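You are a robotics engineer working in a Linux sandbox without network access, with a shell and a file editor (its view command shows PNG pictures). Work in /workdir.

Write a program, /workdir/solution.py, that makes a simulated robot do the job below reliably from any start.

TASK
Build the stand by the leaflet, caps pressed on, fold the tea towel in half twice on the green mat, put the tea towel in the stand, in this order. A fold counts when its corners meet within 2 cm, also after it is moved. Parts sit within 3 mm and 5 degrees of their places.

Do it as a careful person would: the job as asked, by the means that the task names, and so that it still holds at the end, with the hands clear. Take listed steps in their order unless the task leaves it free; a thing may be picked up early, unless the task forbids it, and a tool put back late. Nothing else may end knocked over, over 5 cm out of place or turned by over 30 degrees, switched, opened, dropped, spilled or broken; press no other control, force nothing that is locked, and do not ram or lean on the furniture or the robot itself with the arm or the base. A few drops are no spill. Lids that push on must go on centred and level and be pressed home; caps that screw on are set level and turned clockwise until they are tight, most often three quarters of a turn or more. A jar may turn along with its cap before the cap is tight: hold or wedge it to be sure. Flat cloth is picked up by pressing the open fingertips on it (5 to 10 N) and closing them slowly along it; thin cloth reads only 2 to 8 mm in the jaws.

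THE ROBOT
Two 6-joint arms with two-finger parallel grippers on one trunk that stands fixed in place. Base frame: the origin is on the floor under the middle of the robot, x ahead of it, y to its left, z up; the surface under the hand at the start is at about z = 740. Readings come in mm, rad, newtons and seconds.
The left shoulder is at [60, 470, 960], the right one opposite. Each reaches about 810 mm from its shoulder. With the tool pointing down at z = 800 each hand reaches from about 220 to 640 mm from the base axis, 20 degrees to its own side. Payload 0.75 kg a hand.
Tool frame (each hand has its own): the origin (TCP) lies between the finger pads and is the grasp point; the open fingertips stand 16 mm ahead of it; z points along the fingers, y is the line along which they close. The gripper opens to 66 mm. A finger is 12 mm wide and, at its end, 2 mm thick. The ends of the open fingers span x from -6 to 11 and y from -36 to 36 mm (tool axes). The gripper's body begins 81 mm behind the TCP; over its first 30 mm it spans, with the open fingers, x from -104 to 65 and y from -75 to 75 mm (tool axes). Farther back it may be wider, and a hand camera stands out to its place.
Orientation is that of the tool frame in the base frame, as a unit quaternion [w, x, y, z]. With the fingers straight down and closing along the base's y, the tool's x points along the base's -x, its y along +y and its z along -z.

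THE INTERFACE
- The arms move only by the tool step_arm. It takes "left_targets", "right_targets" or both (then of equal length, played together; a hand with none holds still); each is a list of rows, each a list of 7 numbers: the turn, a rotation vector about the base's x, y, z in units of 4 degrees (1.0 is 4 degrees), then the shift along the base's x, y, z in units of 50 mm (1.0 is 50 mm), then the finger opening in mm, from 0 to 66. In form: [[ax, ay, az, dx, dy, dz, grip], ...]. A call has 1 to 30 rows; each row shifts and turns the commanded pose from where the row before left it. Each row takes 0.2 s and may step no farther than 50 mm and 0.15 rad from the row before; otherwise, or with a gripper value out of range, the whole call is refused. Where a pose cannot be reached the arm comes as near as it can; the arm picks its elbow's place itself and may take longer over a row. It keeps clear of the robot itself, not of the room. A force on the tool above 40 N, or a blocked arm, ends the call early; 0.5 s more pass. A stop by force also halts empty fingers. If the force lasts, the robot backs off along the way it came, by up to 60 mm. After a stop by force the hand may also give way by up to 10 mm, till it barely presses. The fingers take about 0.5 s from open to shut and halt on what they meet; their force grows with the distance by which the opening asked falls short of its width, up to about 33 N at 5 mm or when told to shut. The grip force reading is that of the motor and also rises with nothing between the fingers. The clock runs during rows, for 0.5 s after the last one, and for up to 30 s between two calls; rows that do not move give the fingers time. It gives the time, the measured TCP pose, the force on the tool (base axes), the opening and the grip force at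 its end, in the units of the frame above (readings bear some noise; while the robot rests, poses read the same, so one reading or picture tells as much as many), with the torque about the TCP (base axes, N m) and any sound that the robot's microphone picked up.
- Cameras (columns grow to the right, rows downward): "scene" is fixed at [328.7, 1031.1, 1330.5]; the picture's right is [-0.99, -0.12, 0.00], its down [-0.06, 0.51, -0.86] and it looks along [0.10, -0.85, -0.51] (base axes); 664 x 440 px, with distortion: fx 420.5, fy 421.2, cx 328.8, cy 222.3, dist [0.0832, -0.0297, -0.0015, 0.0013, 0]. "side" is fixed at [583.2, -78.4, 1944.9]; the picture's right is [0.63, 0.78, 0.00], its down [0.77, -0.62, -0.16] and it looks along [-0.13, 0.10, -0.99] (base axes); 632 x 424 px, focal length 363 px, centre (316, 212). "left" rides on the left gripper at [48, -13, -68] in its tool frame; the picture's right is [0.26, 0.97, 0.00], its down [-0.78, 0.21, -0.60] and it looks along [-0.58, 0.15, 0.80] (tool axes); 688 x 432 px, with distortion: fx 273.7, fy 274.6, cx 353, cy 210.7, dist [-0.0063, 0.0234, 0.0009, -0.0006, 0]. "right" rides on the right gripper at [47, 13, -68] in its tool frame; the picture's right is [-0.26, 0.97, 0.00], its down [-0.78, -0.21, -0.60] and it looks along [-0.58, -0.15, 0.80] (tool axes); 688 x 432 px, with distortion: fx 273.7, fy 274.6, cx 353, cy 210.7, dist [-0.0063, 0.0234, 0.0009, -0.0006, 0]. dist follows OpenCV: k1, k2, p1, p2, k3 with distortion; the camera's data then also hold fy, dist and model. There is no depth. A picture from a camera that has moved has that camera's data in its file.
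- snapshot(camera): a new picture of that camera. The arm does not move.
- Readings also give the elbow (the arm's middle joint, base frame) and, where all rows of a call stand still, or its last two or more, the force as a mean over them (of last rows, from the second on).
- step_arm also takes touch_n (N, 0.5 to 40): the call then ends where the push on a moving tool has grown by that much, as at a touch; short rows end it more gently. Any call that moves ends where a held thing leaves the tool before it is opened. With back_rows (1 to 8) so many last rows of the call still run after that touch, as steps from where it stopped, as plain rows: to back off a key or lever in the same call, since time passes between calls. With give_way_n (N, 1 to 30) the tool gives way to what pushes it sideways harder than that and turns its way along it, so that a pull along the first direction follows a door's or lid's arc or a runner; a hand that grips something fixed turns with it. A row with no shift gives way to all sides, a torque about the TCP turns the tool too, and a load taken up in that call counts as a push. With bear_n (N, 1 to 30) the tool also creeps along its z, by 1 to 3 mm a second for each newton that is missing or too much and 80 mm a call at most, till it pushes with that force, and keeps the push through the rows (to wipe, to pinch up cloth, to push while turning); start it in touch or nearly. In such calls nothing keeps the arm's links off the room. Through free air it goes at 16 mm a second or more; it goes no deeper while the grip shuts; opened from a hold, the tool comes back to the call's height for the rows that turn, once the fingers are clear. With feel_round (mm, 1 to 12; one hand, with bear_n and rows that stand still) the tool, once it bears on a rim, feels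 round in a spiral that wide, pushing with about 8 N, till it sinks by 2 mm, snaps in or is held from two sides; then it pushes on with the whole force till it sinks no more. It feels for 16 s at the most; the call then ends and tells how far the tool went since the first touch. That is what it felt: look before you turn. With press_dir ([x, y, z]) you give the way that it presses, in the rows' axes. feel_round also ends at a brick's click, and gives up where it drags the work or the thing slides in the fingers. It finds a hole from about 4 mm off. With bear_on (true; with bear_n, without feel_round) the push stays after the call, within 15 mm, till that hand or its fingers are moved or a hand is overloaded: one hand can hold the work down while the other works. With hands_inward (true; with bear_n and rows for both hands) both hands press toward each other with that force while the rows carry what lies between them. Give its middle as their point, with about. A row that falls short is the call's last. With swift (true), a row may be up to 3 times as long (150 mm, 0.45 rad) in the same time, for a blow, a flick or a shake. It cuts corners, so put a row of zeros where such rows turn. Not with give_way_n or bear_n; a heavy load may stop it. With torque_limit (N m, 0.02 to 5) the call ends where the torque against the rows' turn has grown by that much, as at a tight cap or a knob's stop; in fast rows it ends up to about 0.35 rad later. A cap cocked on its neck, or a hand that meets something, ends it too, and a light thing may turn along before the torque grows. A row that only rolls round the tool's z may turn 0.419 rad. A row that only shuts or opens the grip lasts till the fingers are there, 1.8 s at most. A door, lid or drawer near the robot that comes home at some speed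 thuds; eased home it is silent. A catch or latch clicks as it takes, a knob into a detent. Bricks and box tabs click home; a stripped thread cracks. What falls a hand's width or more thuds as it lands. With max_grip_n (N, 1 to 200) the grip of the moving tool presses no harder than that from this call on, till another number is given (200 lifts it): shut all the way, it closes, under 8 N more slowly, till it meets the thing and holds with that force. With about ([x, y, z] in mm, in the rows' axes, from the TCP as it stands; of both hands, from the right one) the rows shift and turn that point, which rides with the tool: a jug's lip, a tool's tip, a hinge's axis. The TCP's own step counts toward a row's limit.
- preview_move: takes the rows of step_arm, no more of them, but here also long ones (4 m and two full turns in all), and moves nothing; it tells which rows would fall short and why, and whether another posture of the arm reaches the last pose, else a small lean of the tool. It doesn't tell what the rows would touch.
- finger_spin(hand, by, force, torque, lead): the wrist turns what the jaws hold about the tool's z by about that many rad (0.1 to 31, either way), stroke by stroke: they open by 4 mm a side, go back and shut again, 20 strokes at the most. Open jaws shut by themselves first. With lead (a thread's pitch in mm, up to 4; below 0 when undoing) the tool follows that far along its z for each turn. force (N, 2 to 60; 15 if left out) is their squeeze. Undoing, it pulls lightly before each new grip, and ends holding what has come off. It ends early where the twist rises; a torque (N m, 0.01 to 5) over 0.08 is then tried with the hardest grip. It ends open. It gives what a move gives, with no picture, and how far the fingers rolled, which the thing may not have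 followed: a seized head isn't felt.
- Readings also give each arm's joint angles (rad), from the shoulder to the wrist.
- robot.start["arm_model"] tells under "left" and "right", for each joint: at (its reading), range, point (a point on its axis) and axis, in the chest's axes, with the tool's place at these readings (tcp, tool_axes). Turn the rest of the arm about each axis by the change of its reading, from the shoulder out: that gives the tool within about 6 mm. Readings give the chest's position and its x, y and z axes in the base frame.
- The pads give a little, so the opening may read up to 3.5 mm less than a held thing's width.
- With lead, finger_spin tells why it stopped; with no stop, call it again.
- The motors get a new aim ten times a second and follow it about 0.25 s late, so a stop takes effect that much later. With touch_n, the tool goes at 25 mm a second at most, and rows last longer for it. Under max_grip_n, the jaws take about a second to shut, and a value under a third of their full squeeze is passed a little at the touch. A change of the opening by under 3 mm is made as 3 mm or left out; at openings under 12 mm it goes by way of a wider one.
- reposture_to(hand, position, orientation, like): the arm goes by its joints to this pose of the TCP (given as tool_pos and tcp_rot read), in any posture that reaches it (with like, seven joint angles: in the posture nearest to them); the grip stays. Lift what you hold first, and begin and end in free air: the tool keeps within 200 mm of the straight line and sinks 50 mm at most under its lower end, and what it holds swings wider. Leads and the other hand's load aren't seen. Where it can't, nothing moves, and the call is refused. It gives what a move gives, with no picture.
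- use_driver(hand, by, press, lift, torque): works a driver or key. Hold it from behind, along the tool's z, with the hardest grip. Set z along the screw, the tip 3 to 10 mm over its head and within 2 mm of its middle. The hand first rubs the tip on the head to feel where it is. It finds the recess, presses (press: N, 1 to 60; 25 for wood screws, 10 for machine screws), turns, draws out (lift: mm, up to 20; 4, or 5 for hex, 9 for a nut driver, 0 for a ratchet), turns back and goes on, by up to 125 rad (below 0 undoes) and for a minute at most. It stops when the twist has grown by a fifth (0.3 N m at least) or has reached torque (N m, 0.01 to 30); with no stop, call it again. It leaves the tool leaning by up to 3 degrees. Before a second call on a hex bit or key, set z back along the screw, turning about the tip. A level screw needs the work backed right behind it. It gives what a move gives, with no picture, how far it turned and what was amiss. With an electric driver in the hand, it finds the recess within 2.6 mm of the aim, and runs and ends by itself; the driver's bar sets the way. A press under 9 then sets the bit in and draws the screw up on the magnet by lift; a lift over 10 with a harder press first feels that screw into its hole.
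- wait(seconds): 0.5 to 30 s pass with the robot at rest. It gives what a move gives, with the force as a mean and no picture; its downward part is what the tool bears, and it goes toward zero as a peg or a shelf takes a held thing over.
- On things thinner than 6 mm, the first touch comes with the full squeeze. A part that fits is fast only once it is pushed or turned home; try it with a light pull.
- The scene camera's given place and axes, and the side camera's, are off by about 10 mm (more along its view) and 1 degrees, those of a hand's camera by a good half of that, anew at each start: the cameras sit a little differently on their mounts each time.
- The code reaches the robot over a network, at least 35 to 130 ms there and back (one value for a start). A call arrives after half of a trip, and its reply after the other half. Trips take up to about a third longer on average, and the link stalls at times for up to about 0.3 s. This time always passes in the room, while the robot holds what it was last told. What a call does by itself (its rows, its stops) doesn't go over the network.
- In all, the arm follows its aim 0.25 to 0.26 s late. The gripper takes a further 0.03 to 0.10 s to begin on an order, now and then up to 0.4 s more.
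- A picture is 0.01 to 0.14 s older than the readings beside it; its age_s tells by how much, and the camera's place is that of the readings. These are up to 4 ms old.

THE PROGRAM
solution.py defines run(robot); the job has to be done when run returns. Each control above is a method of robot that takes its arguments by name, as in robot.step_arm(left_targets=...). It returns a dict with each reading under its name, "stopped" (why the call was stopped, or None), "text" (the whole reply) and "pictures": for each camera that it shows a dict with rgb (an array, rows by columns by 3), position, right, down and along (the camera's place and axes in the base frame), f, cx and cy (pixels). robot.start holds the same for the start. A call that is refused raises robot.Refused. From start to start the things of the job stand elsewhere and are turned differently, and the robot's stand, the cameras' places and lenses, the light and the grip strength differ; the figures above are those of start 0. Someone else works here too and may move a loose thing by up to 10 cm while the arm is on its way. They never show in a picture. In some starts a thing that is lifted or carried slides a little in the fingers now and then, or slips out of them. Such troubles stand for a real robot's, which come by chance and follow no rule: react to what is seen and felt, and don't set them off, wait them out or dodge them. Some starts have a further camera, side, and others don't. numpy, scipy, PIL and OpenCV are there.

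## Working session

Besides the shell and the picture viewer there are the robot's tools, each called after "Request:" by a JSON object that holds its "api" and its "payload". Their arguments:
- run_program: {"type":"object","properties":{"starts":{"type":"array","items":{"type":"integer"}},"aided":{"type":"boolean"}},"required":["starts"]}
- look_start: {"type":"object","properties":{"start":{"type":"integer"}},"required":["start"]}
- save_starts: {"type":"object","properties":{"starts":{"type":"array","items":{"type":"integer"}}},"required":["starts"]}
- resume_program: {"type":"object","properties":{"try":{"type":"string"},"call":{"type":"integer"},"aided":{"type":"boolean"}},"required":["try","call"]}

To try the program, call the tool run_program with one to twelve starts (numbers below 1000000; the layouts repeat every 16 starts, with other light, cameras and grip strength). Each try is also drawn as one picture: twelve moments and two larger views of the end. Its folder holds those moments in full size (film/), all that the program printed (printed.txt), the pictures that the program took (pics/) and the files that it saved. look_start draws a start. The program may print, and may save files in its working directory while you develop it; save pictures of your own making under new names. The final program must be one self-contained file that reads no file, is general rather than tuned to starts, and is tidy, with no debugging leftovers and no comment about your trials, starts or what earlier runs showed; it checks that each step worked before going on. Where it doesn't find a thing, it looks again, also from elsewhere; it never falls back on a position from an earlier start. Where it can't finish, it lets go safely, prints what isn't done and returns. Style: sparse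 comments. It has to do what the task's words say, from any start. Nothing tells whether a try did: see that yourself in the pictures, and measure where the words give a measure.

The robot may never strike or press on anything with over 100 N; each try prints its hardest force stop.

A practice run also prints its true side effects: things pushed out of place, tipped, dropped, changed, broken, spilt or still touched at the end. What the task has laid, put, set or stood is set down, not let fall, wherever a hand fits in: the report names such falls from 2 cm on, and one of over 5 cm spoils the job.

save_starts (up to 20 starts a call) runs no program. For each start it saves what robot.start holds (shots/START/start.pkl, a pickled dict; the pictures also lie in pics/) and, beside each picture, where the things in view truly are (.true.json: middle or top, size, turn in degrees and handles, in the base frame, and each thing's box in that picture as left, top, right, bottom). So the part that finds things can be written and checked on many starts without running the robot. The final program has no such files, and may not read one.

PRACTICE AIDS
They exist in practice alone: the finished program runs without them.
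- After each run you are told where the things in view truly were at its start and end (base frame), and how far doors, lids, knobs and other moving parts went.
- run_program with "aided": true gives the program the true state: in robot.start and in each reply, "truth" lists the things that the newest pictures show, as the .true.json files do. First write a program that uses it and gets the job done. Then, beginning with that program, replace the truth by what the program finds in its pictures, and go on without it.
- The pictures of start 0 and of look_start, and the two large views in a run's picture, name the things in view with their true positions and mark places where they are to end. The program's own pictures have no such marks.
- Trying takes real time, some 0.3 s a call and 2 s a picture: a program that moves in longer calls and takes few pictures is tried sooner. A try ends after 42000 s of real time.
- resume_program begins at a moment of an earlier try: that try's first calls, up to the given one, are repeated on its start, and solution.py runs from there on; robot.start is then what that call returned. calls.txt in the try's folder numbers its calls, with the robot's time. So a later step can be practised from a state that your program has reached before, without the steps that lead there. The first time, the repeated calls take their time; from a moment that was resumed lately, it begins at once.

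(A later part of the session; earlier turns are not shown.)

```bash
cd /workdir/dev; ./lg.sh "PEEK .* (laid1|left|done)|SCOOP|STOP|Trouble:" 095 | sed 's/\[\[.*\]\] gaps/gaps/' | cut -c1-170; python3 t28.py opened,left,done 095_start18 095_start25 095_start29 095_start34 095_start41 095_start45; python3 - <<'E'
from PIL import Image
a=Image.open('/workdir/view/a.png'); w,h=a.size
b=Image.new('RGB',(2*w,h//2)); b.paste(a.crop((0,0,w,h//2)),(0,0)); b.paste(a.crop((0,h//2,w,h)),(w,0)); b.resize((int(2*w*0.8),int(h//2*0.8))).save('/workdir/view/a.png')
E
```

```text
== 095_start18
PEEK 124 laid1 gaps [-7,1,1] [13,8,2]
SCOOP [  3.5   -3.7  -10.3   23.5    2.44 -15.46   0.73]
PEEK 158 left gaps [-3,-6,2] [9,20,-14] second [13,7,-19] [1,-19,-3] worst 26
PEEK 200 done gaps [-3,-6,2] [2,14,-7] second [6,0,-8] [1,-20,1] worst 20
== 095_start25
PEEK 125 laid1 gaps [-9,1,1] [7,7,1]
SCOOP [ 15.5   -5.3   -9.1   23.7    1.48 -11.49   0.92]
PEEK 157 left gaps [-9,0,2] [4,9,14] second [10,60,-18] [-3,51,-30] worst 63
   STOP stopped in row 2 (left hand): the force on the tool passed its limit at 45 N (the readings are from after the stop) (hand on the other arm); the commanded pose is
PEEK 202 done gaps [-10,0,2] [4,4,-9] second [3,-11,-12] [-11,-15,-1] worst 19
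== 095_start29
PEEK 127 laid1 gaps [-4,-8,2] [2,-3,2]
SCOOP [ 3.   -3.   10.1  23.5   2.72 15.1   1.43]
PEEK 161 left gaps [-8,-18,0] [5,2,2] second [-2,-4,17] [-15,-24,15] worst 32
   STOP stopped in row 2 (right hand): the force on the tool passed its limit at 40 N (the readings are from after the stop) (hand on the other arm); the commanded pose i
   STOP stopped in row 2 (right hand): the force on the tool passed its limit at 40 N (the readings are from after the stop) (hand on the other arm); the commanded pose i
PEEK 207 done gaps [-25,-17,3] [4,2,1] second [11,-6,2] [-18,-25,4] worst 31
== 095_start34
PEEK 128 laid1 gaps [-8,0,2] [7,7,1]
SCOOP [  8.2   -5.5   -9.8   23.6    1.02 -12.55   1.03]
PEEK 164 left gaps [-3,-13,2] [11,13,-1] second [8,77,-15] [-6,51,-12] worst 79
    raise Trouble(f'the {arm.name} arm cannot reach {pose[:3, 3].round()}')
<run_path>.Trouble: the left arm cannot reach [ 410. -153.  812.]
== 095_start41
PEEK 126 laid1 gaps [-8,2,1] [10,7,2]
SCOOP [ 15.1   -5.1   -9.8   22.5    1.59 -11.18   0.97]
PEEK 160 left gaps [-8,0,2] [13,24,7] second [20,70,-23] [-1,46,-28] worst 76
PEEK 199 done gaps [-8,0,2] [2,5,-11] second [3,-8,-14] [-7,-13,-1] worst 16
== 095_start45
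PEEK 129 laid1 gaps [-9,-8,2] [-1,-3,1]
SCOOP [ 9.6  -4.2   9.3  23.4   0.51 12.38  0.36]
PEEK 159 left gaps [-6,-1,11] [1,0,2] second [2,66,2] [-5,65,11] worst 66
PEEK 198 done gaps [-18,-17,-4] [1,0,2] second [2,-19,4] [-17,-36,-2] worst 40
== 095_start50
PEEK 127 laid1 gaps [-46,-1,112] [25,30,0]
    raise Trouble('an end of the towel is not where it was')
<run_path>.Trouble: an end of the towel is not where it was
== 095_start57
PEEK 124 laid1 gaps [-8,2,1] [10,9,2]
SCOOP [  9.1   -5.1   -9.    24.8    0.28 -10.43   1.83]
   STOP out of reach ['left hand out of reach, approached as far as the arm can: row 13 (row 13: the arm would meet the other arm; short by 26.0 mm and 0.07 rad)']
    raise Trouble(f'a move was stopped: {stopped}')
<run_path>.Trouble: a move was stopped: out of reach
== 095_start61
PEEK 124 laid1 gaps [-6,-6,2] [0,-2,2]
SCOOP [12.   -6.    9.   25.6  -0.52 10.38  1.52]
   STOP out of reach ['right hand out of reach, approached as far as the arm can: row 12 (row 12: the arm would meet the other arm; short by 9.0 mm and 0.017 rad)']
    raise Trouble(f'a move was stopped: {stopped}')
<run_path>.Trouble: a move was stopped: out of reach
```

View /workdir/view/a.png

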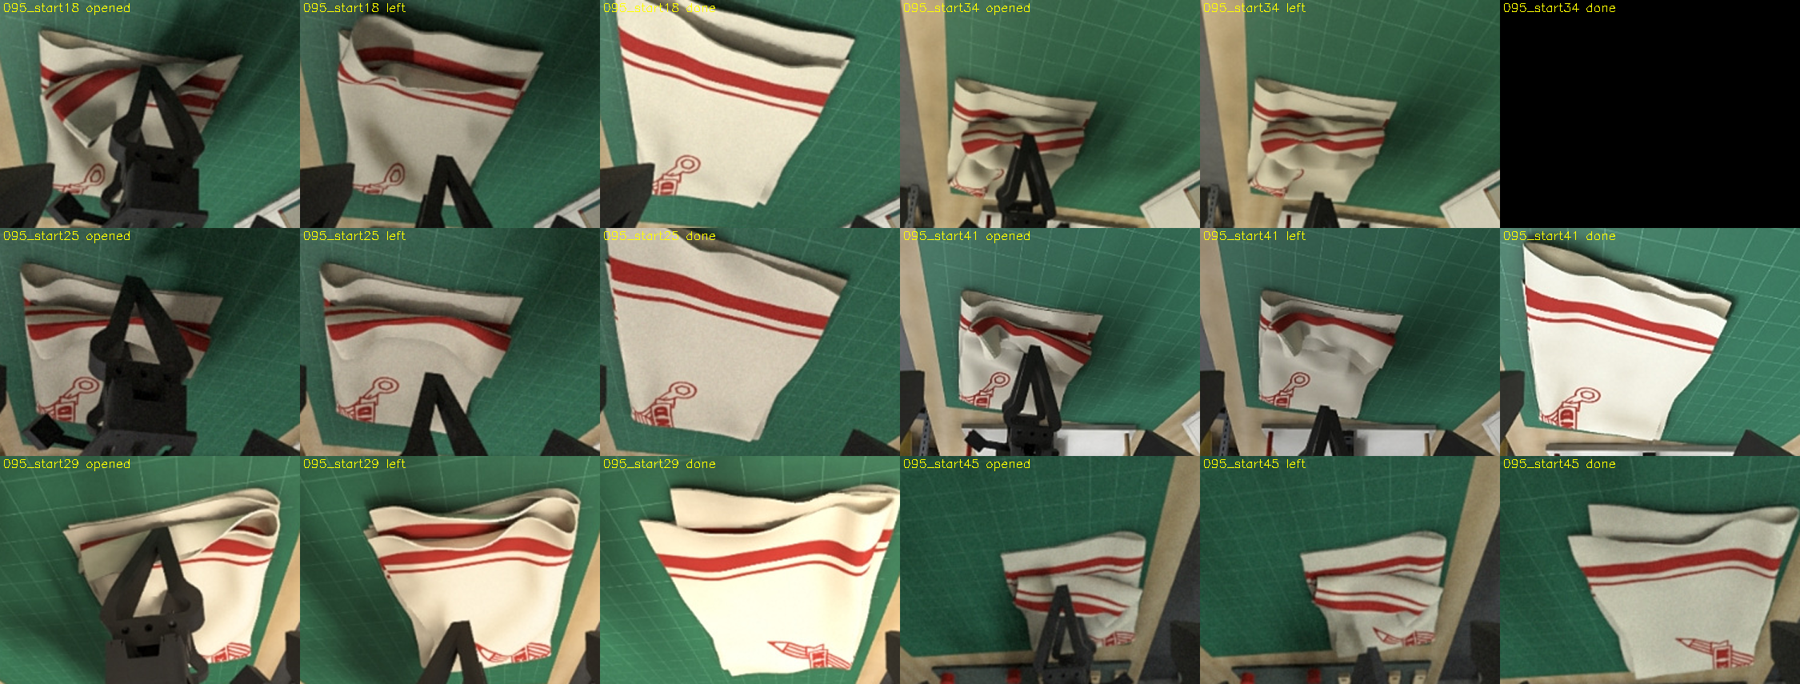

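```bash
cd /workdir/dev
./lg.sh "PINCH|released|span|STOP|PEEK" 095_start50 | cut -c1-170; python3 - <<'E'
import json,glob,numpy as np
for n in range(16):
    T={}
    for f in glob.glob(f'/workdir/shots/{n}/pics/*.true.json'):
        d=json.load(open(f))
        for t in (d if isinstance(d,list) else d['things']):
            if t['name'] in('green mat','stand') and 'top' in t: T[t['name']]=t
    s=T['stand']; k=[k for k in s if 'turn' in k][0]; a=np.radians(s[k]+90); c=np.array(s['top'][:2]); R=np.array([[np.cos(a),-np.sin(a)],[np.sin(a),np.cos(a)]])
    m=T['green mat']['top']
    print(n,'mat',m[:2],'stand',c,round(np.degrees(a)),'cap',(c+R@[-130,100]).round(),'gate',(c+R@[0,100]).round(),'dowel',(c+R@[130,100]).round(),'strip x',m[0]-85)
E
python3 t30.py 095_start50 hang,edge,laid1,end 1.5 "(0,0)" edge
```

```text
== 095_start50
PEEK 61 towel [[287,60,741],[418,-320,741],[683,-239,745],[553,140,741]] gaps [266,80,0] [265,81,4]
PEEK 85 towel [[281,122,741],[329,-269,741],[594,-241,741],[556,147,741]] gaps [275,25,0] [265,28,0]
PINCH left 27.5 2.6 [-6.   7.7  8.7] [6.6  5.64 7.31]
PINCH right 5.0 2.6 [-6.5 -6.5  9.5] [ 7.1  -8.54  7.06]
span 297.43 2.6 2.6
PEEK 113 hang [[517,158,782],[532,-240,764],[579,-223,1001],[569,102,993]] gaps [52,-56,211] [47,17,237]
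PEEK 118 edge [[461,149,741],[465,-248,741],[439,-215,784],[430,112,774]] gaps [-31,-37,33] [-26,33,43]
PEEK 122 edge [[463,152,741],[464,-247,741],[466,-209,765],[457,117,759]] gaps [-6,-35,18] [2,38,24]
released [462.68 -39.28] -0.41 [ -4.96 -14.98   3.7 ] [-2.55 13.82  4.38]
PEEK 127 laid1 [[495,184,741],[452,-200,741],[477,-170,741],[449,183,853]] gaps [-46,-1,112] [25,30,0]
PEEK 134 end [[430,240,750],[430,-7,741],[467,57,741],[371,424,761]] gaps [-59,184,11] [37,64,0]
PEEK 137 end [[430,240,750],[430,-7,741],[467,57,741],[371,424,761]] gaps [-59,184,11] [37,64,0]
    raise Trouble('an end of the towel is not where it was')
<run_path>.Trouble: an end of the towel is not where it wasTraceback (most recent call last):
  File "<stdin>", line 8, in <module>
IndexError: list index out of range
```

View /workdir/view/a.png

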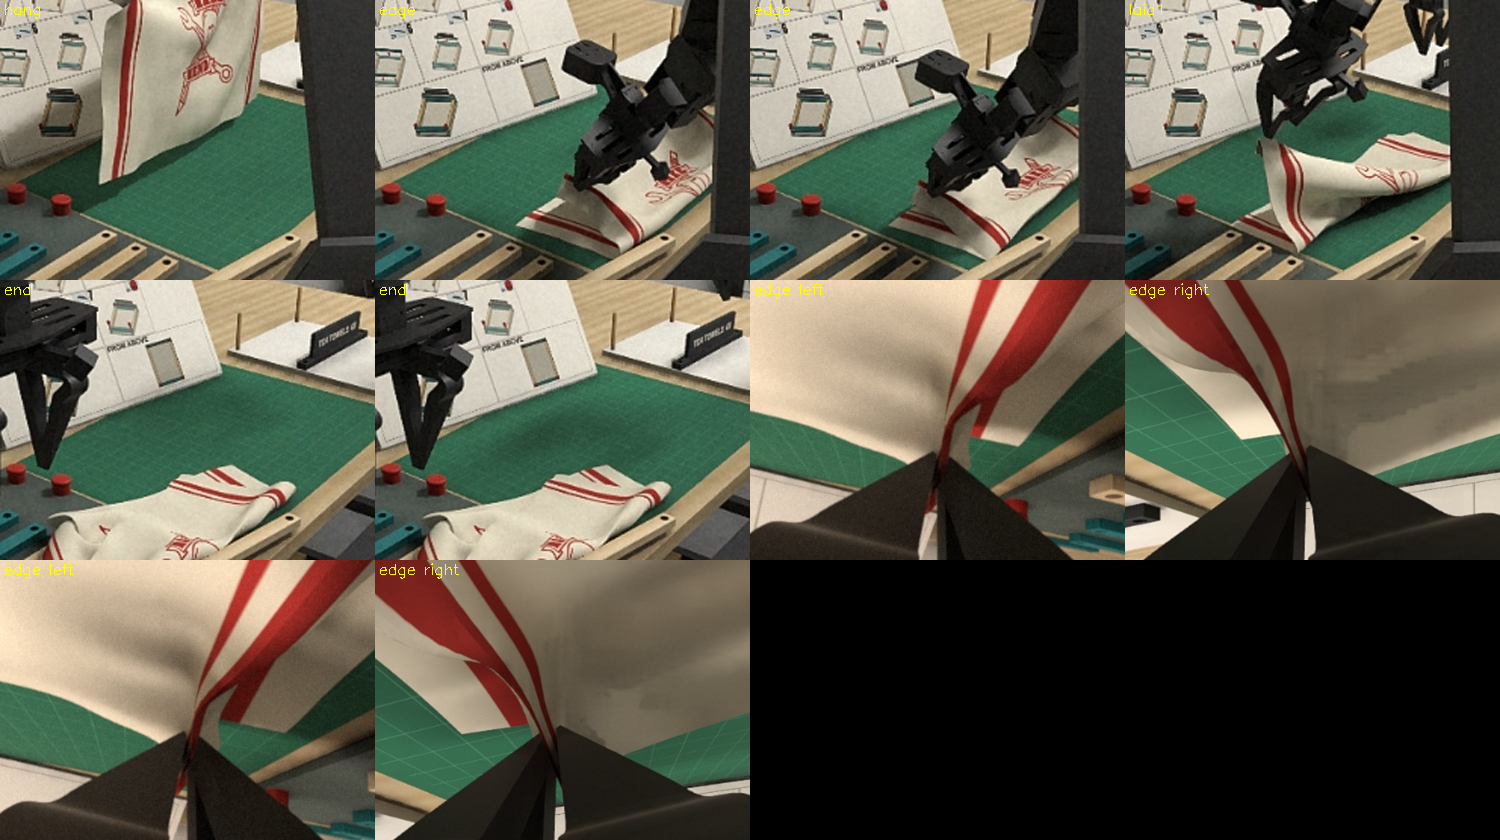

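```bash
cd /workdir/dev && python3 - <<'E'
import json,glob,numpy as np
for n in range(16):
    T={}
    for f in glob.glob(f'/workdir/shots/{n}/pics/*.true.json'):
        d=json.load(open(f))
        for t in (d if isinstance(d,list) else d['things']):
            if t['name'] in('green mat','stand') and 'top' in t: T[t['name']]=t
    s=T['stand']
    if n==0: print(s)
    k=[k for k in s if 'yaw' in k or 'deg' in k][0]; a=np.radians(s[k]+90); c=np.array(s['top'][:2]); R=np.array([[np.cos(a),-np.sin(a)],[np.sin(a),np.cos(a)]])
    m=T['green mat']['top']
    print(n,'mat',m[:2],'stand',c,round(np.degrees(a)),'cap',(c+R@[-130,100]).round(),'gate',(c+R@[0,100]).round(),'dowel',(c+R@[130,100]).round(),'strip x',m[0]-85)
E
grep -n "def survey_stand" -A22 ../src/g_build.py; grep -n "def prepare" -A25 ../src/g_build.py | head -60; grep -n "^[A-Z_, ]* = " ../src/e_find.py ../src/g_build.py | cut -c1-170
```

```text
{'name': 'stand', 'top': [499.0, -344.0, 752.0], 'size': [180.0, 240.0], 'yaw': -98.0}
0 mat [485.0, 30.0] stand [ 499. -344.] -8 cap [ 384. -227.] gate [ 513. -245.] dowel [ 642. -263.] strip x 400.0
1 mat [435.0, -70.0] stand [ 416. -447.] 2 cap [ 283. -352.] gate [ 413. -347.] dowel [ 542. -343.] strip x 350.0
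2 mat [485.0, -70.0] stand [ 503. -452.] -2 cap [ 377. -348.] gate [ 506. -352.] dowel [ 636. -357.] strip x 400.0
3 mat [435.0, 30.0] stand [ 405. -316.] -4 cap [ 282. -207.] gate [ 412. -216.] dowel [ 542. -225.] strip x 350.0
4 mat [435.0, 30.0] stand [ 430. -313.] -4 cap [ 307. -204.] gate [ 437. -213.] dowel [ 567. -222.] strip x 350.0
5 mat [485.0, -120.0] stand [ 500. -488.] -7 cap [ 383. -373.] gate [ 512. -389.] dowel [ 641. -405.] strip x 400.0
6 mat [435.0, 30.0] stand [ 431. -323.] 14 cap [ 281. -257.] gate [ 407. -226.] dowel [ 533. -195.] strip x 350.0
7 mat [435.0, -120.0] stand [ 449. -460.] 20 cap [ 293. -410.] gate [ 415. -366.] dowel [ 537. -322.] strip x 350.0
8 mat [435.0, -20.0] stand [ 429. -386.] 21 cap [ 272. -339.] gate [ 393. -293.] dowel [ 515. -246.] strip x 350.0
9 mat [485.0, -20.0] stand [ 501. -383.] 13 cap [ 352. -315.] gate [ 479. -286.] dowel [ 605. -256.] strip x 400.0
10 mat [435.0, -20.0] stand [ 441. -409.] 1 cap [ 309. -311.] gate [ 439. -309.] dowel [ 569. -307.] strip x 350.0
11 mat [435.0, 30.0] stand [ 446. -311.] -2 cap [ 320. -207.] gate [ 449. -211.] dowel [ 579. -216.] strip x 350.0
12 mat [485.0, -70.0] stand [ 481. -457.] 11 cap [ 334. -384.] gate [ 462. -359.] dowel [ 590. -334.] strip x 400.0
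13 mat [435.0, 30.0] stand [ 410. -343.] 1 cap [ 278. -245.] gate [ 408. -243.] dowel [ 538. -241.] strip x 350.0
14 mat [435.0, -20.0] stand [ 426. -362.] 11 cap [ 279. -289.] gate [ 407. -264.] dowel [ 535. -239.] strip x 350.0
15 mat [485.0, 30.0] stand [ 499. -368.] -23 cap [ 418. -225.] gate [ 538. -276.] dowel [ 658. -327.] strip x 400.0
65:    def survey_stand(self):
66-        shots = self.survey(self.right, RIGHT_VIEWS)
67-        pose, reds = find_stand(shots, self.mat, SLAT_HEIGHT * (len(self.built) // 2), *RIGHT_SIDE)
68-        if reds < 0.3:
69-            raise Trouble('the base of the stand was not found')
70-        self.stand = pose
71-        return shots
72-
73-    def stand_shape(self):
74-        corners = [apply(spot, block) for bar, spot in self.built for block in bar.shape.blocks]
75-        return stand_shape([(pair.min(0), pair.max(0)) for pair in corners] + [(seat - 11, seat + 11) for seat in self.capped])
76-
77-    def measure_stand(self, bar=None, held=None):
78-        """Brings the stand's pose up to date from two close views."""
79-        for _ in range(2):
80-            ahead = bearing(self.stand[:, 0])
81-            shots = [self.look(self.right, apply(self.stand, spot), ahead + turn, 270, 12, tilt, 'stand')
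82-                     for spot, turn, tilt in (([-100, 60, 0], -0.2, 16), ([100, -60, 0], 1.5, 18))]
83-            if bar:
84-                shots = [shot.without(bar.shape.corners, shot.tool @ held) for shot in shots]
85-            shape = self.stand_shape()
86-            pose = search(shape, self.stand, shots, np.array([6, 6, 0, 0, 0, 2]))
87-            pose, support = fit(shape, pose, shots, np.array([3, 3, 1, 0.1, 0.1, 1]))
34:    def prepare(self):
35-        shots = []
36-        for arm in self.arms:
37-            self.resync(arm, tool_pose(arm.shoulder + [260, 0, 40], 0))
38-        for arm in self.arms:
39-            for pose in calibration_poses(arm, MIDDLE):
40-                self.move(arm, pose)
41-                shots.append(self.shoot(arm, 'cal'))
42-            self.rest(arm)
43-        if calibrate(self.arms, shots, MIDDLE) > 1:
44-            raise Trouble('the hand cameras could not be calibrated')
45-        self.mat = find_mat(shots)
46-        self.swap = np.array([self.mat[0, 3] - 154, 0.3 * self.mat[1, 3], TABLE])
47-
48-    def survey(self, arm, views):
49-        return [self.look(arm, np.array([x, y, TRAY]), 0, 370, 10, tilt, 'survey') for x, y, tilt in views]
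50-
51-    def survey_parts(self):
52-        """Finds the loose slats and caps; after a trouble they may lie anywhere."""
53-        shots, region = self.survey(self.left, LEFT_VIEWS), BOTH_SIDES if self.troubled else LEFT_SIDE
54-        for arm, views in zip(self.arms, ((), RIGHT_VIEWS)) if self.troubled else ():
55-            shots += self.survey(arm, [(x, arm.side * 130, 8) for x in (600, 450, 300)] + list(views))
56-            self.rest(arm)
57-        fitted = [apply(spot, points) for bar, spot in self.built for points in bar.shape.corners]
58-        shots = [shot.without(fitted + [seat + points for seat in CAP_SEATS for points in CAP], self.stand) for shot in shots]
59-        self.slats, self.caps = find_slats(shots, *region), find_caps(shots, *region)
../src/e_find.py:5:SLAT_WIDTH, SLAT_HEIGHT, HOLE, HOLE_INSET = 18.0, 11.0, 4.85, 10.0
../src/e_find.py:6:BASE, TRAY = TABLE + 12.0, TABLE + 9.0
../src/e_find.py:7:DOWEL_X, DOWEL_Y, DOWEL, RED_TOP, WOOD_TOP = 130.0, 100.0, 3.95, 55.0, 67.0
../src/e_find.py:8:CAP_HEIGHT, SIGN_TOP, SLATS_TOP = 19.0, 53.0, 44.0
../src/e_find.py:9:MAT, TOWEL, STRIP, FOLDED = np.array([[170.0, 240.0], [140.0, 200.0], [70.0, 200.0], [70.0, 100.0]])
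../src/e_find.py:10:HALF_TURN = frame(axes=rz(np.pi))
../src/e_find.py:24:LONG, SHORT = Bar('long slat', WOOD, 280.0), Bar('short slat', TEAL, 220.0)
../src/e_find.py:25:BOARD = Bar('price board', DARK, 220.0, [[[-80, -3.8, SLAT_HEIGHT], [80, 3.8, SIGN_TOP]]])
../src/e_find.py:33:CAP = [discs((-9.5, 11), (4, 11)), discs((4, 11), (6.5, 12), (8.5, 11.3), (9.5, 9.3))]
../src/e_find.py:34:STUB = [discs((SLATS_TOP - RED_TOP, DOWEL), (-1, DOWEL), (0, DOWEL - 0.8))]
../src/g_build.py:5:MIDDLE = np.array([430.0, 0.0, CLOTH])
../src/g_build.py:6:ACROSS = rz(np.pi / 2)
../src/g_build.py:7:LEAFLET = [(LONG, frame([0, -DOWEL_Y, 0])), (LONG, frame([0, DOWEL_Y, 0])),
../src/g_build.py:12:CAP_SEATS = np.array([[-DOWEL_X, y, SLATS_TOP + CAP_HEIGHT / 2] for y in (-DOWEL_Y, DOWEL_Y)])
../src/g_build.py:13:CARRY = {'left': TABLE + 50, 'right': BASE + WOOD_TOP + 22}
../src/g_build.py:14:LEFT_VIEWS = ((300, 420, 5), (410, 330, 5), (520, 430, 5), (640, 350, 12), (750, 400, 25))
../src/g_build.py:15:RIGHT_VIEWS = ((330, -430, 5), (500, -380, 5))
../src/g_build.py:16:LEFT_SIDE, RIGHT_SIDE, BOTH_SIDES = ((200, 60), (900, 780)), ((180, -780), (820, -100)), ((180, -780), (900, 780))
../src/g_build.py:17:PECKS = np.array([[0, 0, 0], [0, 0, 0], [0, 2, 0], [0, -2, 0], [-2, 0, 0], [2, 0, 0]])
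```

```bash
cd /workdir && cat dev/e39.py && cp src/h_towel.py dev/h_towel_095.py && python3 - <<'E'
exec(open('dev/ed.py').read())
between('src/h_towel.py',"    def fold_across(self):",None,'''    def fold_across(self):
        """The right hand lays the right end on the left one, which the left hand watches."""
        arm, hem = self.right, P['hem2']
        near, half = self.measure_end(arm, self.strip @ frame([0, -TOWEL[1], 0], rz(-np.pi / 2)))
        near = near @ HALF_TURN
        self.scoop(arm, near @ frame([0, -P['across2'], 0]), P['scoop2'])
        far = near @ frame([P['reach'], 0, 0])

        def path(*stops):
            """Each stop: where the held end is from the far one, its height and the hand's roll."""
            return [over(arm, apply(far, [x - hem, -P['across2'], height]), bearing(far[:, 0]) - np.pi / 2, 0, rad(roll))
                    for x, height, roll in stops]

        self.move(arm, *path((-225, 60, 0), (-265, 110, 0), (-235, 120, 0), (-180, 140, 0), (-130, 120, -10)), speed=80)
        far, half = self.measure_end(self.left, far)
        say('FAR', apply(inverse(near), far[:3, 3]), float(deg(bearing(far[:, 0]) - bearing(near[:, 0]))), arm.opening)  #dev
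        watch(self, self.left, apply(far, [-25, -10, 15]), bearing(-far[:, 0]) + 0.2, 250, 45)  #dev
        roll, low = P['roll2'], P['low']
        self.move(arm, *path((-60, 80, 0), (-25, 45, roll), (-6, 24, roll), (0, 14, roll)), speed=60)
        self.settle(arm, within=2, tries=3)
        peek(self, 'low')  #dev
        self.move(arm, *path((0, low, roll)), speed=30)
        rise = OPEN / 2 * abs(arm.goal[2, 1])
        self.move_together({arm: [raised(arm.goal, rise)]}, speed=4, grips={arm: OPEN})
        self.jaws(arm, OPEN, 2)
        peek(self, 'opened')  #dev
        self.move(arm, shifted(arm.pose, -15 * arm.pose[:3, 2]), leaned(arm, shifted(arm.goal, -70 * arm.goal[:3, 2])), speed=60)
        peek(self, 'left')  #dev
        self.open_end = far
        checkpoint(self, 'laid')  #dev
        self.smooth()

    def smooth(self):
        """The right hand holds the fold down while the left one strokes the hem flat."""
        far, heading = self.open_end, bearing(self.open_end[:, 0])
        self.watcher = None  #dev
        pin = over(self.right, apply(far, [-186, 0, 0]), heading - np.pi / 2, 0, rad(-20))
        self.right.grip = 0
        self.move(self.right, raised(pin, 70), raised(pin, 25))
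        self.move(self.right, raised(pin, 4), speed=30)
        self.move_together({self.right: [raised(pin, 4)] * 3}, speed=0, push={self.right: -P['pin'] * UP})
        for y, start, height in P['lanes']:
            poses = [tip_pose(apply(far, [x, y, z]), heading + np.pi, rad(35))
                     for x, z in ((-20, 60), (start, 55), (start, height + 4), (start + 15, height), (-8, height), (-8, 55))]
            self.move(self.left, *poses[:3])
            self.settle(self.left, within=2, tries=3)
            self.move(self.left, *poses[3:5], speed=40)
            say('STROKE', tips(self.left) - apply(self.left.goal, TIP * UP), tips(self.right) - apply(self.right.goal, TIP * UP))  #dev
            self.move(self.left, poses[5])
            peek(self, 'combed')  #dev
        self.move(self.left, shifted(self.left.goal, [0, 80, 60]))
        self.move(self.right, raised(self.right.pose, 15), raised(pin, 70), speed=60)
        watch(self, self.left, apply(far, [-25, -10, 15]), bearing(-far[:, 0]) + 0.2, 250, 45); peek(self, 'done'); self.watcher = None  #dev
        self.rest(self.left)

    def stow(self):
        """Draws the towel by its fold over the left wall, turns it inside the stand and lays it down."""
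        arm = self.right
        middle, gate = apply(self.open_end, [-FOLDED[1], 0, 0]), apply(self.stand, [-10, DOWEL_Y, 0])
        shift = np.array([gate[0] - middle[0], max(gate[1] + 185 - middle[1], 0), 0])
        self.drag(arm, middle + 6 * UP, middle + shift + 6 * UP, 0)
        end, _ = self.measure_end(arm, shifted(self.open_end, shift) @ frame([-2 * FOLDED[1], 0, 0]) @ HALF_TURN)
        self.scoop(arm, end @ HALF_TURN, P['scoop3'], P['tilt3'])
        watch(self, self.left, apply(self.stand, [-10, 130, 20]), -1.2, 420, 45)  #dev
        heading, ahead = bearing(end[:, 1]), bearing(self.stand[:, 0])

        def inside(x, y, height, turn):
            return tip_pose(apply(self.stand, [x, y, height]), ahead - rad(turn))

        self.move(arm, tip_pose(apply(end, [-45, 0, 85]), heading), speed=60)
        peek(self, 'stow')  #dev
        for stop in P['stops']:
            self.move(arm, inside(*stop), speed=60)
            peek(self, 'stow')  #dev
        self.move(arm, inside(-45, 0, 6, 90), speed=30)
        self.move_together({arm: [inside(-72, 0, 6, 90)]}, speed=20, grips={arm: 54})
        self.move(arm, raised(arm.pose, 15), raised(arm.goal, 120), speed=80)
        peek(self, 'stow')  #dev
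        self.look(arm, self.stand[:3, 3], ahead + 1.3, 330, 14, 8, 'stowed')
''')
sub('src/h_towel.py',("def scoop(self, arm, edge, opening):","def scoop(self, arm, edge, opening, tilt=2.0):"),("rad(P['tilt'])","rad(tilt)"),
 ("edge = edge @ frame([-3, 3 - 7 * np.sign(self.strip[1, 3]), 0])","edge = edge @ frame([-2, 8, 0])"))
s=open('src/h_towel.py').read(); i=s.index('P = dict'); j=s.index('\n',i)
open('src/h_towel.py','w').write(s[:i]+"""P = dict(aside=12, ahead=18, roll=15, rate=2.4, outside=6, slide=4, taut=7, scoop2=64, hem2=50, reach=275, low=9, across2=8, force=10, roll2=0, pin=8,  #dev
         lanes=((0, -108, 10), (-20, -85, 7), (20, -85, 7)), scoop3=60, tilt3=3.5,  #dev
         stops=((-10, 80, 72, 0), (-5, 0, 65, 0), (0, -75, 60, 0), (-45, -50, 55, 45), (-62, 0, 50, 90), (-52, 0, 20, 90)))  #dev"""+s[j:])
E
cat > dev/e45.py <<'E'
def run(robot):
    try:
        job = restored(Job, robot, 79, 691)
        for arm in job.arms: job.aim_at(arm, arm.aim)
        job.free_hands()
        job.fold_lengthwise(); checkpoint(job, 'fold1')
        job.fold_across(); checkpoint(job, 'fold2')
        job.stow()
    except Exception:
        say(traceback.format_exc())
E
python3 dev/build.py dev/devtools.py dev/e45.py
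```

```text
AT = {28: (79, 691), 22: (79, 517), 25: (79, 713)}
VARIANTS = {}
def run(robot):
    try:
        P.update(VARIANTS.get(run_number(), {}))
        job = restored(Job, robot, *AT[start_number()])
        for arm in job.arms: job.aim_at(arm, arm.aim)
        job.fold_lengthwise(); checkpoint(job, 'fold1')
        job.fold_across(); checkpoint(job, 'fold2')
    except Exception:
        say(traceback.format_exc())
```

Request:
{"api": "resume_program", "payload": {"try": "079_start28", "call": 691, "aided": true}}

```text
start 28: the program ran to its end; ended at 1388 s after 120 calls; force stops 0; side effects: tea towel is still touched; picture: runs/096_start28/film.png
truly, at the start (base frame, mm): stand middle [481.0, -457.0, 779.0], turned -79.0 degrees; long slat middle [315.0, 302.0, 745.0], turned 96.0 degrees; long slat middle [391.0, 348.0, 754.0], turned -82.0 degrees; long slat middle [434.0, 354.0, 754.0], turned -82.0 degrees; long slat middle [476.0, 360.0, 754.0], turned -82.0 degrees; short slat middle [513.0, 406.0, 754.0], turned -82.0 degrees; short slat middle [555.0, 412.0, 754.0], turned -82.0 degrees; short slat middle [597.0, 418.0, 754.0], turned -82.0 degrees; short slat middle [680.0, 393.0, 751.0], turned -69.0 degrees; price board middle [481.0, -457.0, 778.0], turned -79.0 degrees; dowel cap middle [575.0, 238.0, 758.0], turned -51.0 degrees; dowel cap middle [651.0, 239.0, 758.0], turned 46.0 degrees; tea towel middle [481.0, -37.0, 741.0], its own corners [[408.0, 201.0, 757.0], [288.0, -178.0, 741.0], [550.0, -270.0, 741.0], [668.0, 111.0, 741.0]], 100% lying open; green mat top [485.0, -70.0, 740.0], turned -90.0 degrees; stand top [481.0, -457.0, 752.0], turned -79.0 degrees; slat board middle [497.0, 363.0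, 744.0], turned -82.0 degrees
truly, at the end (base frame, mm): stand middle [478.0, -458.0, 779.0], turned -79.0 degrees; long slat middle [497.0, -557.0, 757.0], turned -169.0 degrees; long slat middle [460.0, -359.0, 757.0], turned 10.0 degrees; long slat middle [496.0, -556.0, 779.0], turned 10.0 degrees; long slat middle [460.0, -360.0, 779.0], turned 10.0 degrees; short slat middle [606.0, -434.0, 768.0], turned 100.0 degrees; short slat middle [350.0, -481.0, 768.0], turned 100.0 degrees; short slat middle [606.0, -434.0, 790.0], turned 100.0 degrees; short slat middle [350.0, -481.0, 790.0], turned 101.0 degrees; price board middle [606.0, -434.0, 822.0], turned -80.0 degrees; dowel cap middle [575.0, 238.0, 758.0], turned -51.0 degrees; dowel cap middle [651.0, 239.0, 758.0], turned 46.0 degrees; tea towel middle [400.0, -56.0, 746.0], its own corners [[460.0, 47.0, 742.0], [453.0, 23.0, 765.0], [467.0, 45.0, 754.0], [459.0, 33.0, 743.0]], 26% lying open; green mat top [485.0, -70.0, 740.0], turned -90.0 degrees; stand top [478.0, -458.0, 752.0], turned -79.0 degrees; stand leaflet middle [792.0, -97.0, 873.0], turned -82.0 degrees
```

```bash
cd /workdir/dev; ./lg.sh "PEEK .* (laid1|scooped|end|left|combed|done|stow)|SCOOP|STOP|Trouble:|CHECK|STROKE|FAR \[" 096 | cut -c1-210
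```

```text
== 096_start28
PEEK 775 laid1 [[478,172,743],[463,-229,741],[467,-226,742],[474,168,744]] gaps [-4,-4,1] [4,3,1]
CHECKPOINT fold1 779 t 1343.6
PEEK 782 end [[478,172,743],[463,-229,741],[467,-226,742],[474,168,744]] gaps [-4,-4,1] [4,3,1]
SCOOP [  4.2   -5.1   -9.    21.4    0.45 -14.06  -0.65]
PEEK 788 scooped [[478,162,742],[440,-221,741],[453,-222,742],[474,156,744]] gaps [-4,-6,2] [13,-1,1]
PEEK 793 end [[460,49,743],[446,-161,859],[462,-157,860],[459,35,744]] gaps [-1,-14,1] [16,4,1]
FAR [275.89   4.71   0.  ] 3.6 2.9
PEEK 806 left [[460,49,742],[453,25,765],[467,47,754],[459,35,743]] gaps [-1,-14,1] [14,22,-11] second [7,24,-23] [-8,-12,-11] worst 34
CHECKPOINT laid 806 t 1381.2
   STOP out of reach ['left hand out of reach, approached as far as the arm can: row 6 (row 6: the arm would meet the other arm; short by 6.0 mm and 0.0 rad)']
```

```bash
cd /workdir
python3 - <<'E'
exec(open('dev/ed.py').read())
sub('src/h_towel.py',("0, rad(-20))","0, rad(-30))"),("(0, -108, 10)","(0, -102, 10)"))
E
cat > dev/e46.py <<'E'
def run(robot):
    try:
        job = restored(Job, robot, 96, 806)
        for arm in job.arms: job.aim_at(arm, arm.aim)
        job.smooth(); checkpoint(job, 'fold2')
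        job.stow()
    except Exception:
        say(traceback.format_exc())
E
python3 dev/build.py dev/devtools.py dev/e46.py; tail -3 runs/096_start28/calls.txt; sed -n 804,808p runs/096_start28/calls.txt
```

```text
808 1385.1 s step_arm
809 1386.2 s step_arm
810 1388.0 s step_arm
804 1381.2 s step_arm
805 1381.3 s snapshot
806 1381.3 s snapshot
807 1383.5 s step_arm
808 1385.1 s step_arm
```

Request:
{"api": "resume_program", "payload": {"try": "096_start28", "call": 806, "aided": true}}

```text
start 28: the program ran to its end; ended at 1391 s after 7 calls; force stops 0; side effects: tea towel is still touched; picture: runs/097_start28/film.png
truly, at the start (base frame, mm): stand middle [481.0, -457.0, 779.0], turned -79.0 degrees; long slat middle [315.0, 302.0, 745.0], turned 96.0 degrees; long slat middle [391.0, 348.0, 754.0], turned -82.0 degrees; long slat middle [434.0, 354.0, 754.0], turned -82.0 degrees; long slat middle [476.0, 360.0, 754.0], turned -82.0 degrees; short slat middle [513.0, 406.0, 754.0], turned -82.0 degrees; short slat middle [555.0, 412.0, 754.0], turned -82.0 degrees; short slat middle [597.0, 418.0, 754.0], turned -82.0 degrees; short slat middle [680.0, 393.0, 751.0], turned -69.0 degrees; price board middle [481.0, -457.0, 778.0], turned -79.0 degrees; dowel cap middle [575.0, 238.0, 758.0], turned -51.0 degrees; dowel cap middle [651.0, 239.0, 758.0], turned 46.0 degrees; tea towel middle [481.0, -37.0, 741.0], its own corners [[408.0, 201.0, 757.0], [288.0, -178.0, 741.0], [550.0, -270.0, 741.0], [668.0, 111.0, 741.0]], 100% lying open; green mat top [485.0, -70.0, 740.0], turned -90.0 degrees; stand top [481.0, -457.0, 752.0], turned -79.0 degrees; slat board middle [497.0, 363.0, 744.0], turned -82.0 degrees
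truly, at the end (base frame, mm): stand middle [478.0, -458.0, 779.0], turned -79.0 degrees; long slat middle [497.0, -557.0, 757.0], turned -169.0 degrees; long slat middle [460.0, -359.0, 757.0], turned 10.0 degrees; long slat middle [496.0, -556.0, 779.0], turned 10.0 degrees; long slat middle [460.0, -360.0, 779.0], turned 10.0 degrees; short slat middle [606.0, -434.0, 768.0], turned 100.0 degrees; short slat middle [350.0, -481.0, 768.0], turned 100.0 degrees; short slat middle [606.0, -434.0, 790.0], turned 100.0 degrees; short slat middle [350.0, -481.0, 790.0], turned 101.0 degrees; price board middle [606.0, -434.0, 822.0], turned -80.0 degrees; dowel cap middle [575.0, 238.0, 758.0], turned -51.0 degrees; dowel cap middle [651.0, 239.0, 758.0], turned 46.0 degrees; tea towel middle [399.0, -54.0, 746.0], its own corners [[460.0, 49.0, 742.0], [452.0, 25.0, 765.0], [467.0, 47.0, 754.0], [459.0, 35.0, 743.0]], 26% lying open; green mat top [485.0, -70.0, 740.0], turned -90.0 degrees; stand top [478.0, -458.0, 752.0], turned -79.0 degrees; stand leaflet middle [792.0, -97.0, 873.0], turned -82.0 degrees
```

```bash
cd /workdir/dev; cat ../runs/097_start28/log.txt | cut -c1-220 | tail -20
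```

```text
   STOP out of reach ['left hand out of reach, approached as far as the arm can: row 6 (row 6: the arm would meet the other arm; short by 14.0 mm and 0.0 rad)']
Traceback (most recent call last):
  File "solution.py", line 1987, in run
    job.smooth(); checkpoint(job, 'fold2')
    ~~~~~~~~~~^^
  File "solution.py", line 1864, in smooth
    self.move(self.left, *poses[:3])
    ~~~~~~~~~^^^^^^^^^^^^^^^^^^^^^^^
  File "solution.py", line 358, in move
    self.move_together({arm: path[1:]}, speed)
    ~~~~~~~~~~~~~~~~~~^^^^^^^^^^^^^^^^^^^^^^^^
  File "solution.py", line 363, in move_together
    raise Trouble(f'a move was stopped: {stopped}')
<run_path>.Trouble: a move was stopped: out of reach
```

```bash
cd /workdir && python3 - <<'E'
exec(open('dev/ed.py').read())
sub('src/h_towel.py',("0, rad(-30))","0, rad(25))"),("(0, -102, 10)","(0, -108, 10)"),("(-130, 120, -10)","(-130, 120, 10)"))
E
python3 dev/build.py dev/devtools.py dev/e46.py
```

```text
(no output)
```

Request:
{"api": "resume_program", "payload": {"try": "096_start28", "call": 806, "aided": true}}

```text
start 28: the program ran to its end; ended at 1459 s after 51 calls; force stops 0; side effects: tea towel is still touched; picture: runs/098_start28/film.png
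truly, at the start (base frame, mm): stand middle [481.0, -457.0, 779.0], turned -79.0 degrees; long slat middle [315.0, 302.0, 745.0], turned 96.0 degrees; long slat middle [391.0, 348.0, 754.0], turned -82.0 degrees; long slat middle [434.0, 354.0, 754.0], turned -82.0 degrees; long slat middle [476.0, 360.0, 754.0], turned -82.0 degrees; short slat middle [513.0, 406.0, 754.0], turned -82.0 degrees; short slat middle [555.0, 412.0, 754.0], turned -82.0 degrees; short slat middle [597.0, 418.0, 754.0], turned -82.0 degrees; short slat middle [680.0, 393.0, 751.0], turned -69.0 degrees; price board middle [481.0, -457.0, 778.0], turned -79.0 degrees; dowel cap middle [575.0, 238.0, 758.0], turned -51.0 degrees; dowel cap middle [651.0, 239.0, 758.0], turned 46.0 degrees; tea towel middle [481.0, -37.0, 741.0], its own corners [[408.0, 201.0, 757.0], [288.0, -178.0, 741.0], [550.0, -270.0, 741.0], [668.0, 111.0, 741.0]], 100% lying open; green mat top [485.0, -70.0, 740.0], turned -90.0 degrees; stand top [481.0, -457.0, 752.0], turned -79.0 degrees; slat board middle [497.0, 363.0, 744.0], turned -82.0 degrees
truly, at the end (base frame, mm): stand middle [478.0, -458.0, 779.0], turned -79.0 degrees; long slat middle [497.0, -557.0, 757.0], turned -169.0 degrees; long slat middle [460.0, -359.0, 757.0], turned 10.0 degrees; long slat middle [496.0, -556.0, 779.0], turned 10.0 degrees; long slat middle [460.0, -360.0, 779.0], turned 10.0 degrees; short slat middle [606.0, -434.0, 768.0], turned 100.0 degrees; short slat middle [350.0, -481.0, 768.0], turned 100.0 degrees; short slat middle [606.0, -434.0, 790.0], turned 100.0 degrees; short slat middle [350.0, -481.0, 790.0], turned 101.0 degrees; price board middle [606.0, -434.0, 822.0], turned -80.0 degrees; dowel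 cap middle [575.0, 238.0, 758.0], turned -51.0 degrees; dowel cap middle [651.0, 239.0, 758.0], turned 46.0 degrees; tea towel middle [442.0, -35.0, 747.0], its own corners [[508.0, 58.0, 741.0], [525.0, 30.0, 751.0], [513.0, 58.0, 743.0], [507.0, 45.0, 743.0]], 26% lying open; green mat top [485.0, -70.0, 740.0], turned -90.0 degrees; stand top [478.0, -458.0, 752.0], turned -79.0 degrees; stand leaflet middle [792.0, -97.0, 873.0], turned -82.0 degrees
```

```bash
cd /workdir/dev; ./lg.sh "PEEK|SCOOP|STOP|Trouble:|CHECK|STROKE|END" 098 | sed 's/gaps.*second.*worst/worst/' | cut -c1-210; cat > t52.py <<'E'
from lib import *
# all watcher peeks with the given tags: RUN tags [x0,y0,x1,y1] [cols]
E=records(sys.argv[1],'peek'); tags=sys.argv[2].split(',')
x0,y0,x1,y1=eval(sys.argv[3]) if len(sys.argv)>3 else (220,0,490,170)
Q=[e for e in E if e[1] in tags and e[2]!='scene']; k=375/(x1-x0)
ims=[cv2.resize(e[3][y0:y1,x0:x1],None,fx=k,fy=k,interpolation=cv2.INTER_CUBIC) for e in Q]; lab=[e[1] for e in Q]
for s in shots(sys.argv[1],tint=False):
    if s.tag in tags: ims.append(cv2.resize(s.rgb[:int(340*(y1-y0)/(x1-x0)),180:520],ims[0].shape[1::-1])); lab.append(s.tag)
grid(ims,cols=int(sys.argv[4]) if len(sys.argv)>4 else 4,labels=lab)
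E
python3 t52.py 098_start28 done,stow,stowed
```

```text
== 098_start28
STROKE [-0.52  0.72  0.54] [-0.49 -4.9  -3.64]
PEEK 816 combed [[460,49,741],[469,32,754],[468,49,743],[459,35,743]] worst 23
STROKE [-0.03  1.01 -1.16] [-0.49 -4.9  -3.64]
PEEK 823 combed [[460,49,741],[474,32,750],[468,49,743],[459,35,743]] worst 24
STROKE [-1.85  1.02 -0.65] [-0.49 -4.9  -3.64]
PEEK 828 combed [[460,49,741],[475,32,751],[468,49,743],[459,35,743]] worst 25
PEEK 835 done [[460,49,741],[476,32,751],[468,49,743],[459,35,743]] worst 25
CHECKPOINT fold2 836 t 1424.7
END right [ 503.36 -158.01  741.  ] [ 355.74 -145.39  741.  ] 148.15 -94.89 0.77
PEEK 845 end [[502,52,741],[518,34,751],[510,51,743],[501,37,743]] worst 26
SCOOP [ 10.9   -5.8  -10.1   22.5    3.01 -14.07   0.33]
PEEK 854 scooped [[503,51,741],[522,24,750],[508,51,743],[503,37,743]] worst 34
   STOP out of reach ['left hand out of reach, approached as far as the arm can: row 18 (row 18: the arm would meet the other arm; short by 6.0 mm and 0.017 rad)']
    raise Trouble(f'a move was stopped: {stopped}')
<run_path>.Trouble: a move was stopped: out of reach
```

View /workdir/view/a.png

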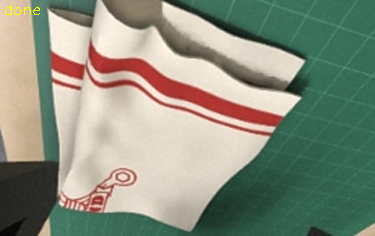

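```bash
cd /workdir && python3 - <<'E'
exec(open('dev/ed.py').read())
sub('src/h_towel.py',("        watch(self, self.left, apply(self.stand, [-10, 130, 20]), -1.2, 420, 45)  #dev\n",""),
("""            self.move(arm, inside(*stop), speed=60)
""","""            self.move(arm, inside(*stop), speed=60)
            if not self.watcher: watch(self, self.left, apply(self.stand, [-10, 130, 20]), -1.2, 400, 45)  #dev
"""),
("poses = [hand @ tip_pose(-width / 2 * inward, heading, pitch) for width in np.linspace(opening, 0, int(opening / P['rate']))]",
 "poses = [hand @ tip_pose(ahead * inward, heading, pitch) for ahead in np.linspace(-opening / 2, P['lag'], int(opening / P['rate']))]"),
("self.move(arm, raised(poses[-1], 15), speed=60)","self.move(arm, shifted(poses[-1], 15 * UP - P['lag'] * inward), speed=60)"),
("scoop3=60,","scoop3=60, lag=13,"))
E
python3 dev/build.py dev/devtools.py dev/e46.py
```

```text
(no output)
```

Request:
{"api": "resume_program", "payload": {"try": "096_start28", "call": 806, "aided": true}}

```text
start 28: the program ran to its end; ended at 1496 s after 79 calls; force stops 0; side effects: none; picture: runs/099_start28/film.png
truly, at the start (base frame, mm): stand middle [481.0, -457.0, 779.0], turned -79.0 degrees; long slat middle [315.0, 302.0, 745.0], turned 96.0 degrees; long slat middle [391.0, 348.0, 754.0], turned -82.0 degrees; long slat middle [434.0, 354.0, 754.0], turned -82.0 degrees; long slat middle [476.0, 360.0, 754.0], turned -82.0 degrees; short slat middle [513.0, 406.0, 754.0], turned -82.0 degrees; short slat middle [555.0, 412.0, 754.0], turned -82.0 degrees; short slat middle [597.0, 418.0, 754.0], turned -82.0 degrees; short slat middle [680.0, 393.0, 751.0], turned -69.0 degrees; price board middle [481.0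, -457.0, 778.0], turned -79.0 degrees; dowel cap middle [575.0, 238.0, 758.0], turned -51.0 degrees; dowel cap middle [651.0, 239.0, 758.0], turned 46.0 degrees; tea towel middle [481.0, -37.0, 741.0], its own corners [[408.0, 201.0, 757.0], [288.0, -178.0, 741.0], [550.0, -270.0, 741.0], [668.0, 111.0, 741.0]], 100% lying open; green mat top [485.0, -70.0, 740.0], turned -90.0 degrees; stand top [481.0, -457.0, 752.0], turned -79.0 degrees; slat board middle [497.0, 363.0, 744.0], turned -82.0 degrees
truly, at the end (base frame, mm): stand middle [478.0, -458.0, 779.0], turned -79.0 degrees; long slat middle [497.0, -557.0, 757.0], turned -169.0 degrees; long slat middle [460.0, -359.0, 757.0], turned 10.0 degrees; long slat middle [496.0, -556.0, 779.0], turned 10.0 degrees; long slat middle [460.0, -360.0, 779.0], turned 10.0 degrees; short slat middle [606.0, -434.0, 768.0], turned 100.0 degrees; short slat middle [350.0, -481.0, 768.0], turned 100.0 degrees; short slat middle [606.0, -434.0, 790.0], turned 100.0 degrees; short slat middle [350.0, -481.0, 790.0], turned 100.0 degrees; price board middle [606.0, -434.0, 822.0], turned -80.0 degrees; dowel cap middle [575.0, 238.0, 758.0], turned -51.0 degrees; dowel cap middle [651.0, 239.0, 758.0], turned 46.0 degrees; tea towel middle [431.0, -464.0, 763.0], its own corners [[536.0, -440.0, 754.0], [519.0, -481.0, 765.0], [526.0, -442.0, 758.0], [521.0, -455.0, 755.0]], 20% lying open; green mat top [485.0, -70.0, 740.0], turned -90.0 degrees; stand top [478.0, -458.0, 752.0], turned -79.0 degrees
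```

```bash
cd /workdir/dev; ./lg.sh "PEEK|SCOOP|STOP|Trouble:|CHECK|END" 099 | sed 's/gaps.*second.*worst/worst/' | cut -c1-210; python3 t52.py 099_start28 done,stow,stowed "(220,0,490,190)"
```

```text
== 099_start28
PEEK 816 combed [[460,49,741],[467,31,754],[468,49,742],[459,35,743]] worst 23
PEEK 821 combed [[460,49,741],[473,32,751],[468,49,743],[459,35,743]] worst 24
PEEK 826 combed [[460,49,741],[475,32,750],[467,49,743],[459,35,743]] worst 24
PEEK 833 done [[460,49,741],[475,31,750],[467,49,743],[459,35,743]] worst 25
CHECKPOINT fold2 834 t 1422.5
END right [ 500.4  -159.14  741.  ] [ 352.04 -146.21  741.  ] 148.92 -94.98 0.73
PEEK 847 end [[497,51,741],[514,33,751],[505,51,743],[497,37,743]] worst 27
SCOOP [  3.4   -2.9   -9.2   20.2    6.25 -16.95  -0.36]
PEEK 855 scooped [[497,62,741],[515,41,750],[502,63,743],[497,48,743]] worst 29
PEEK 858 stow [[496,31,742],[513,-3,746],[499,27,744],[495,14,743]] worst 38
PEEK 862 stow [[488,-231,742],[509,-265,744],[490,-238,745],[490,-249,743]] worst 40
PEEK 865 stow [[501,-302,743],[518,-318,790],[496,-305,757],[501,-315,759]] worst 52
PEEK 868 stow [[521,-371,754],[539,-409,764],[515,-380,757],[521,-392,755]] worst 43
PEEK 871 stow [[537,-399,754],[539,-441,764],[528,-405,757],[530,-418,755]] worst 43
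PEEK 874 stow [[538,-420,754],[527,-461,763],[528,-424,757],[526,-437,755]] worst 43
PEEK 877 stow [[538,-420,754],[528,-461,763],[528,-424,757],[526,-437,755]] worst 43
PEEK 882 stow [[536,-440,754],[519,-481,765],[526,-442,758],[521,-455,755]] worst 46
```

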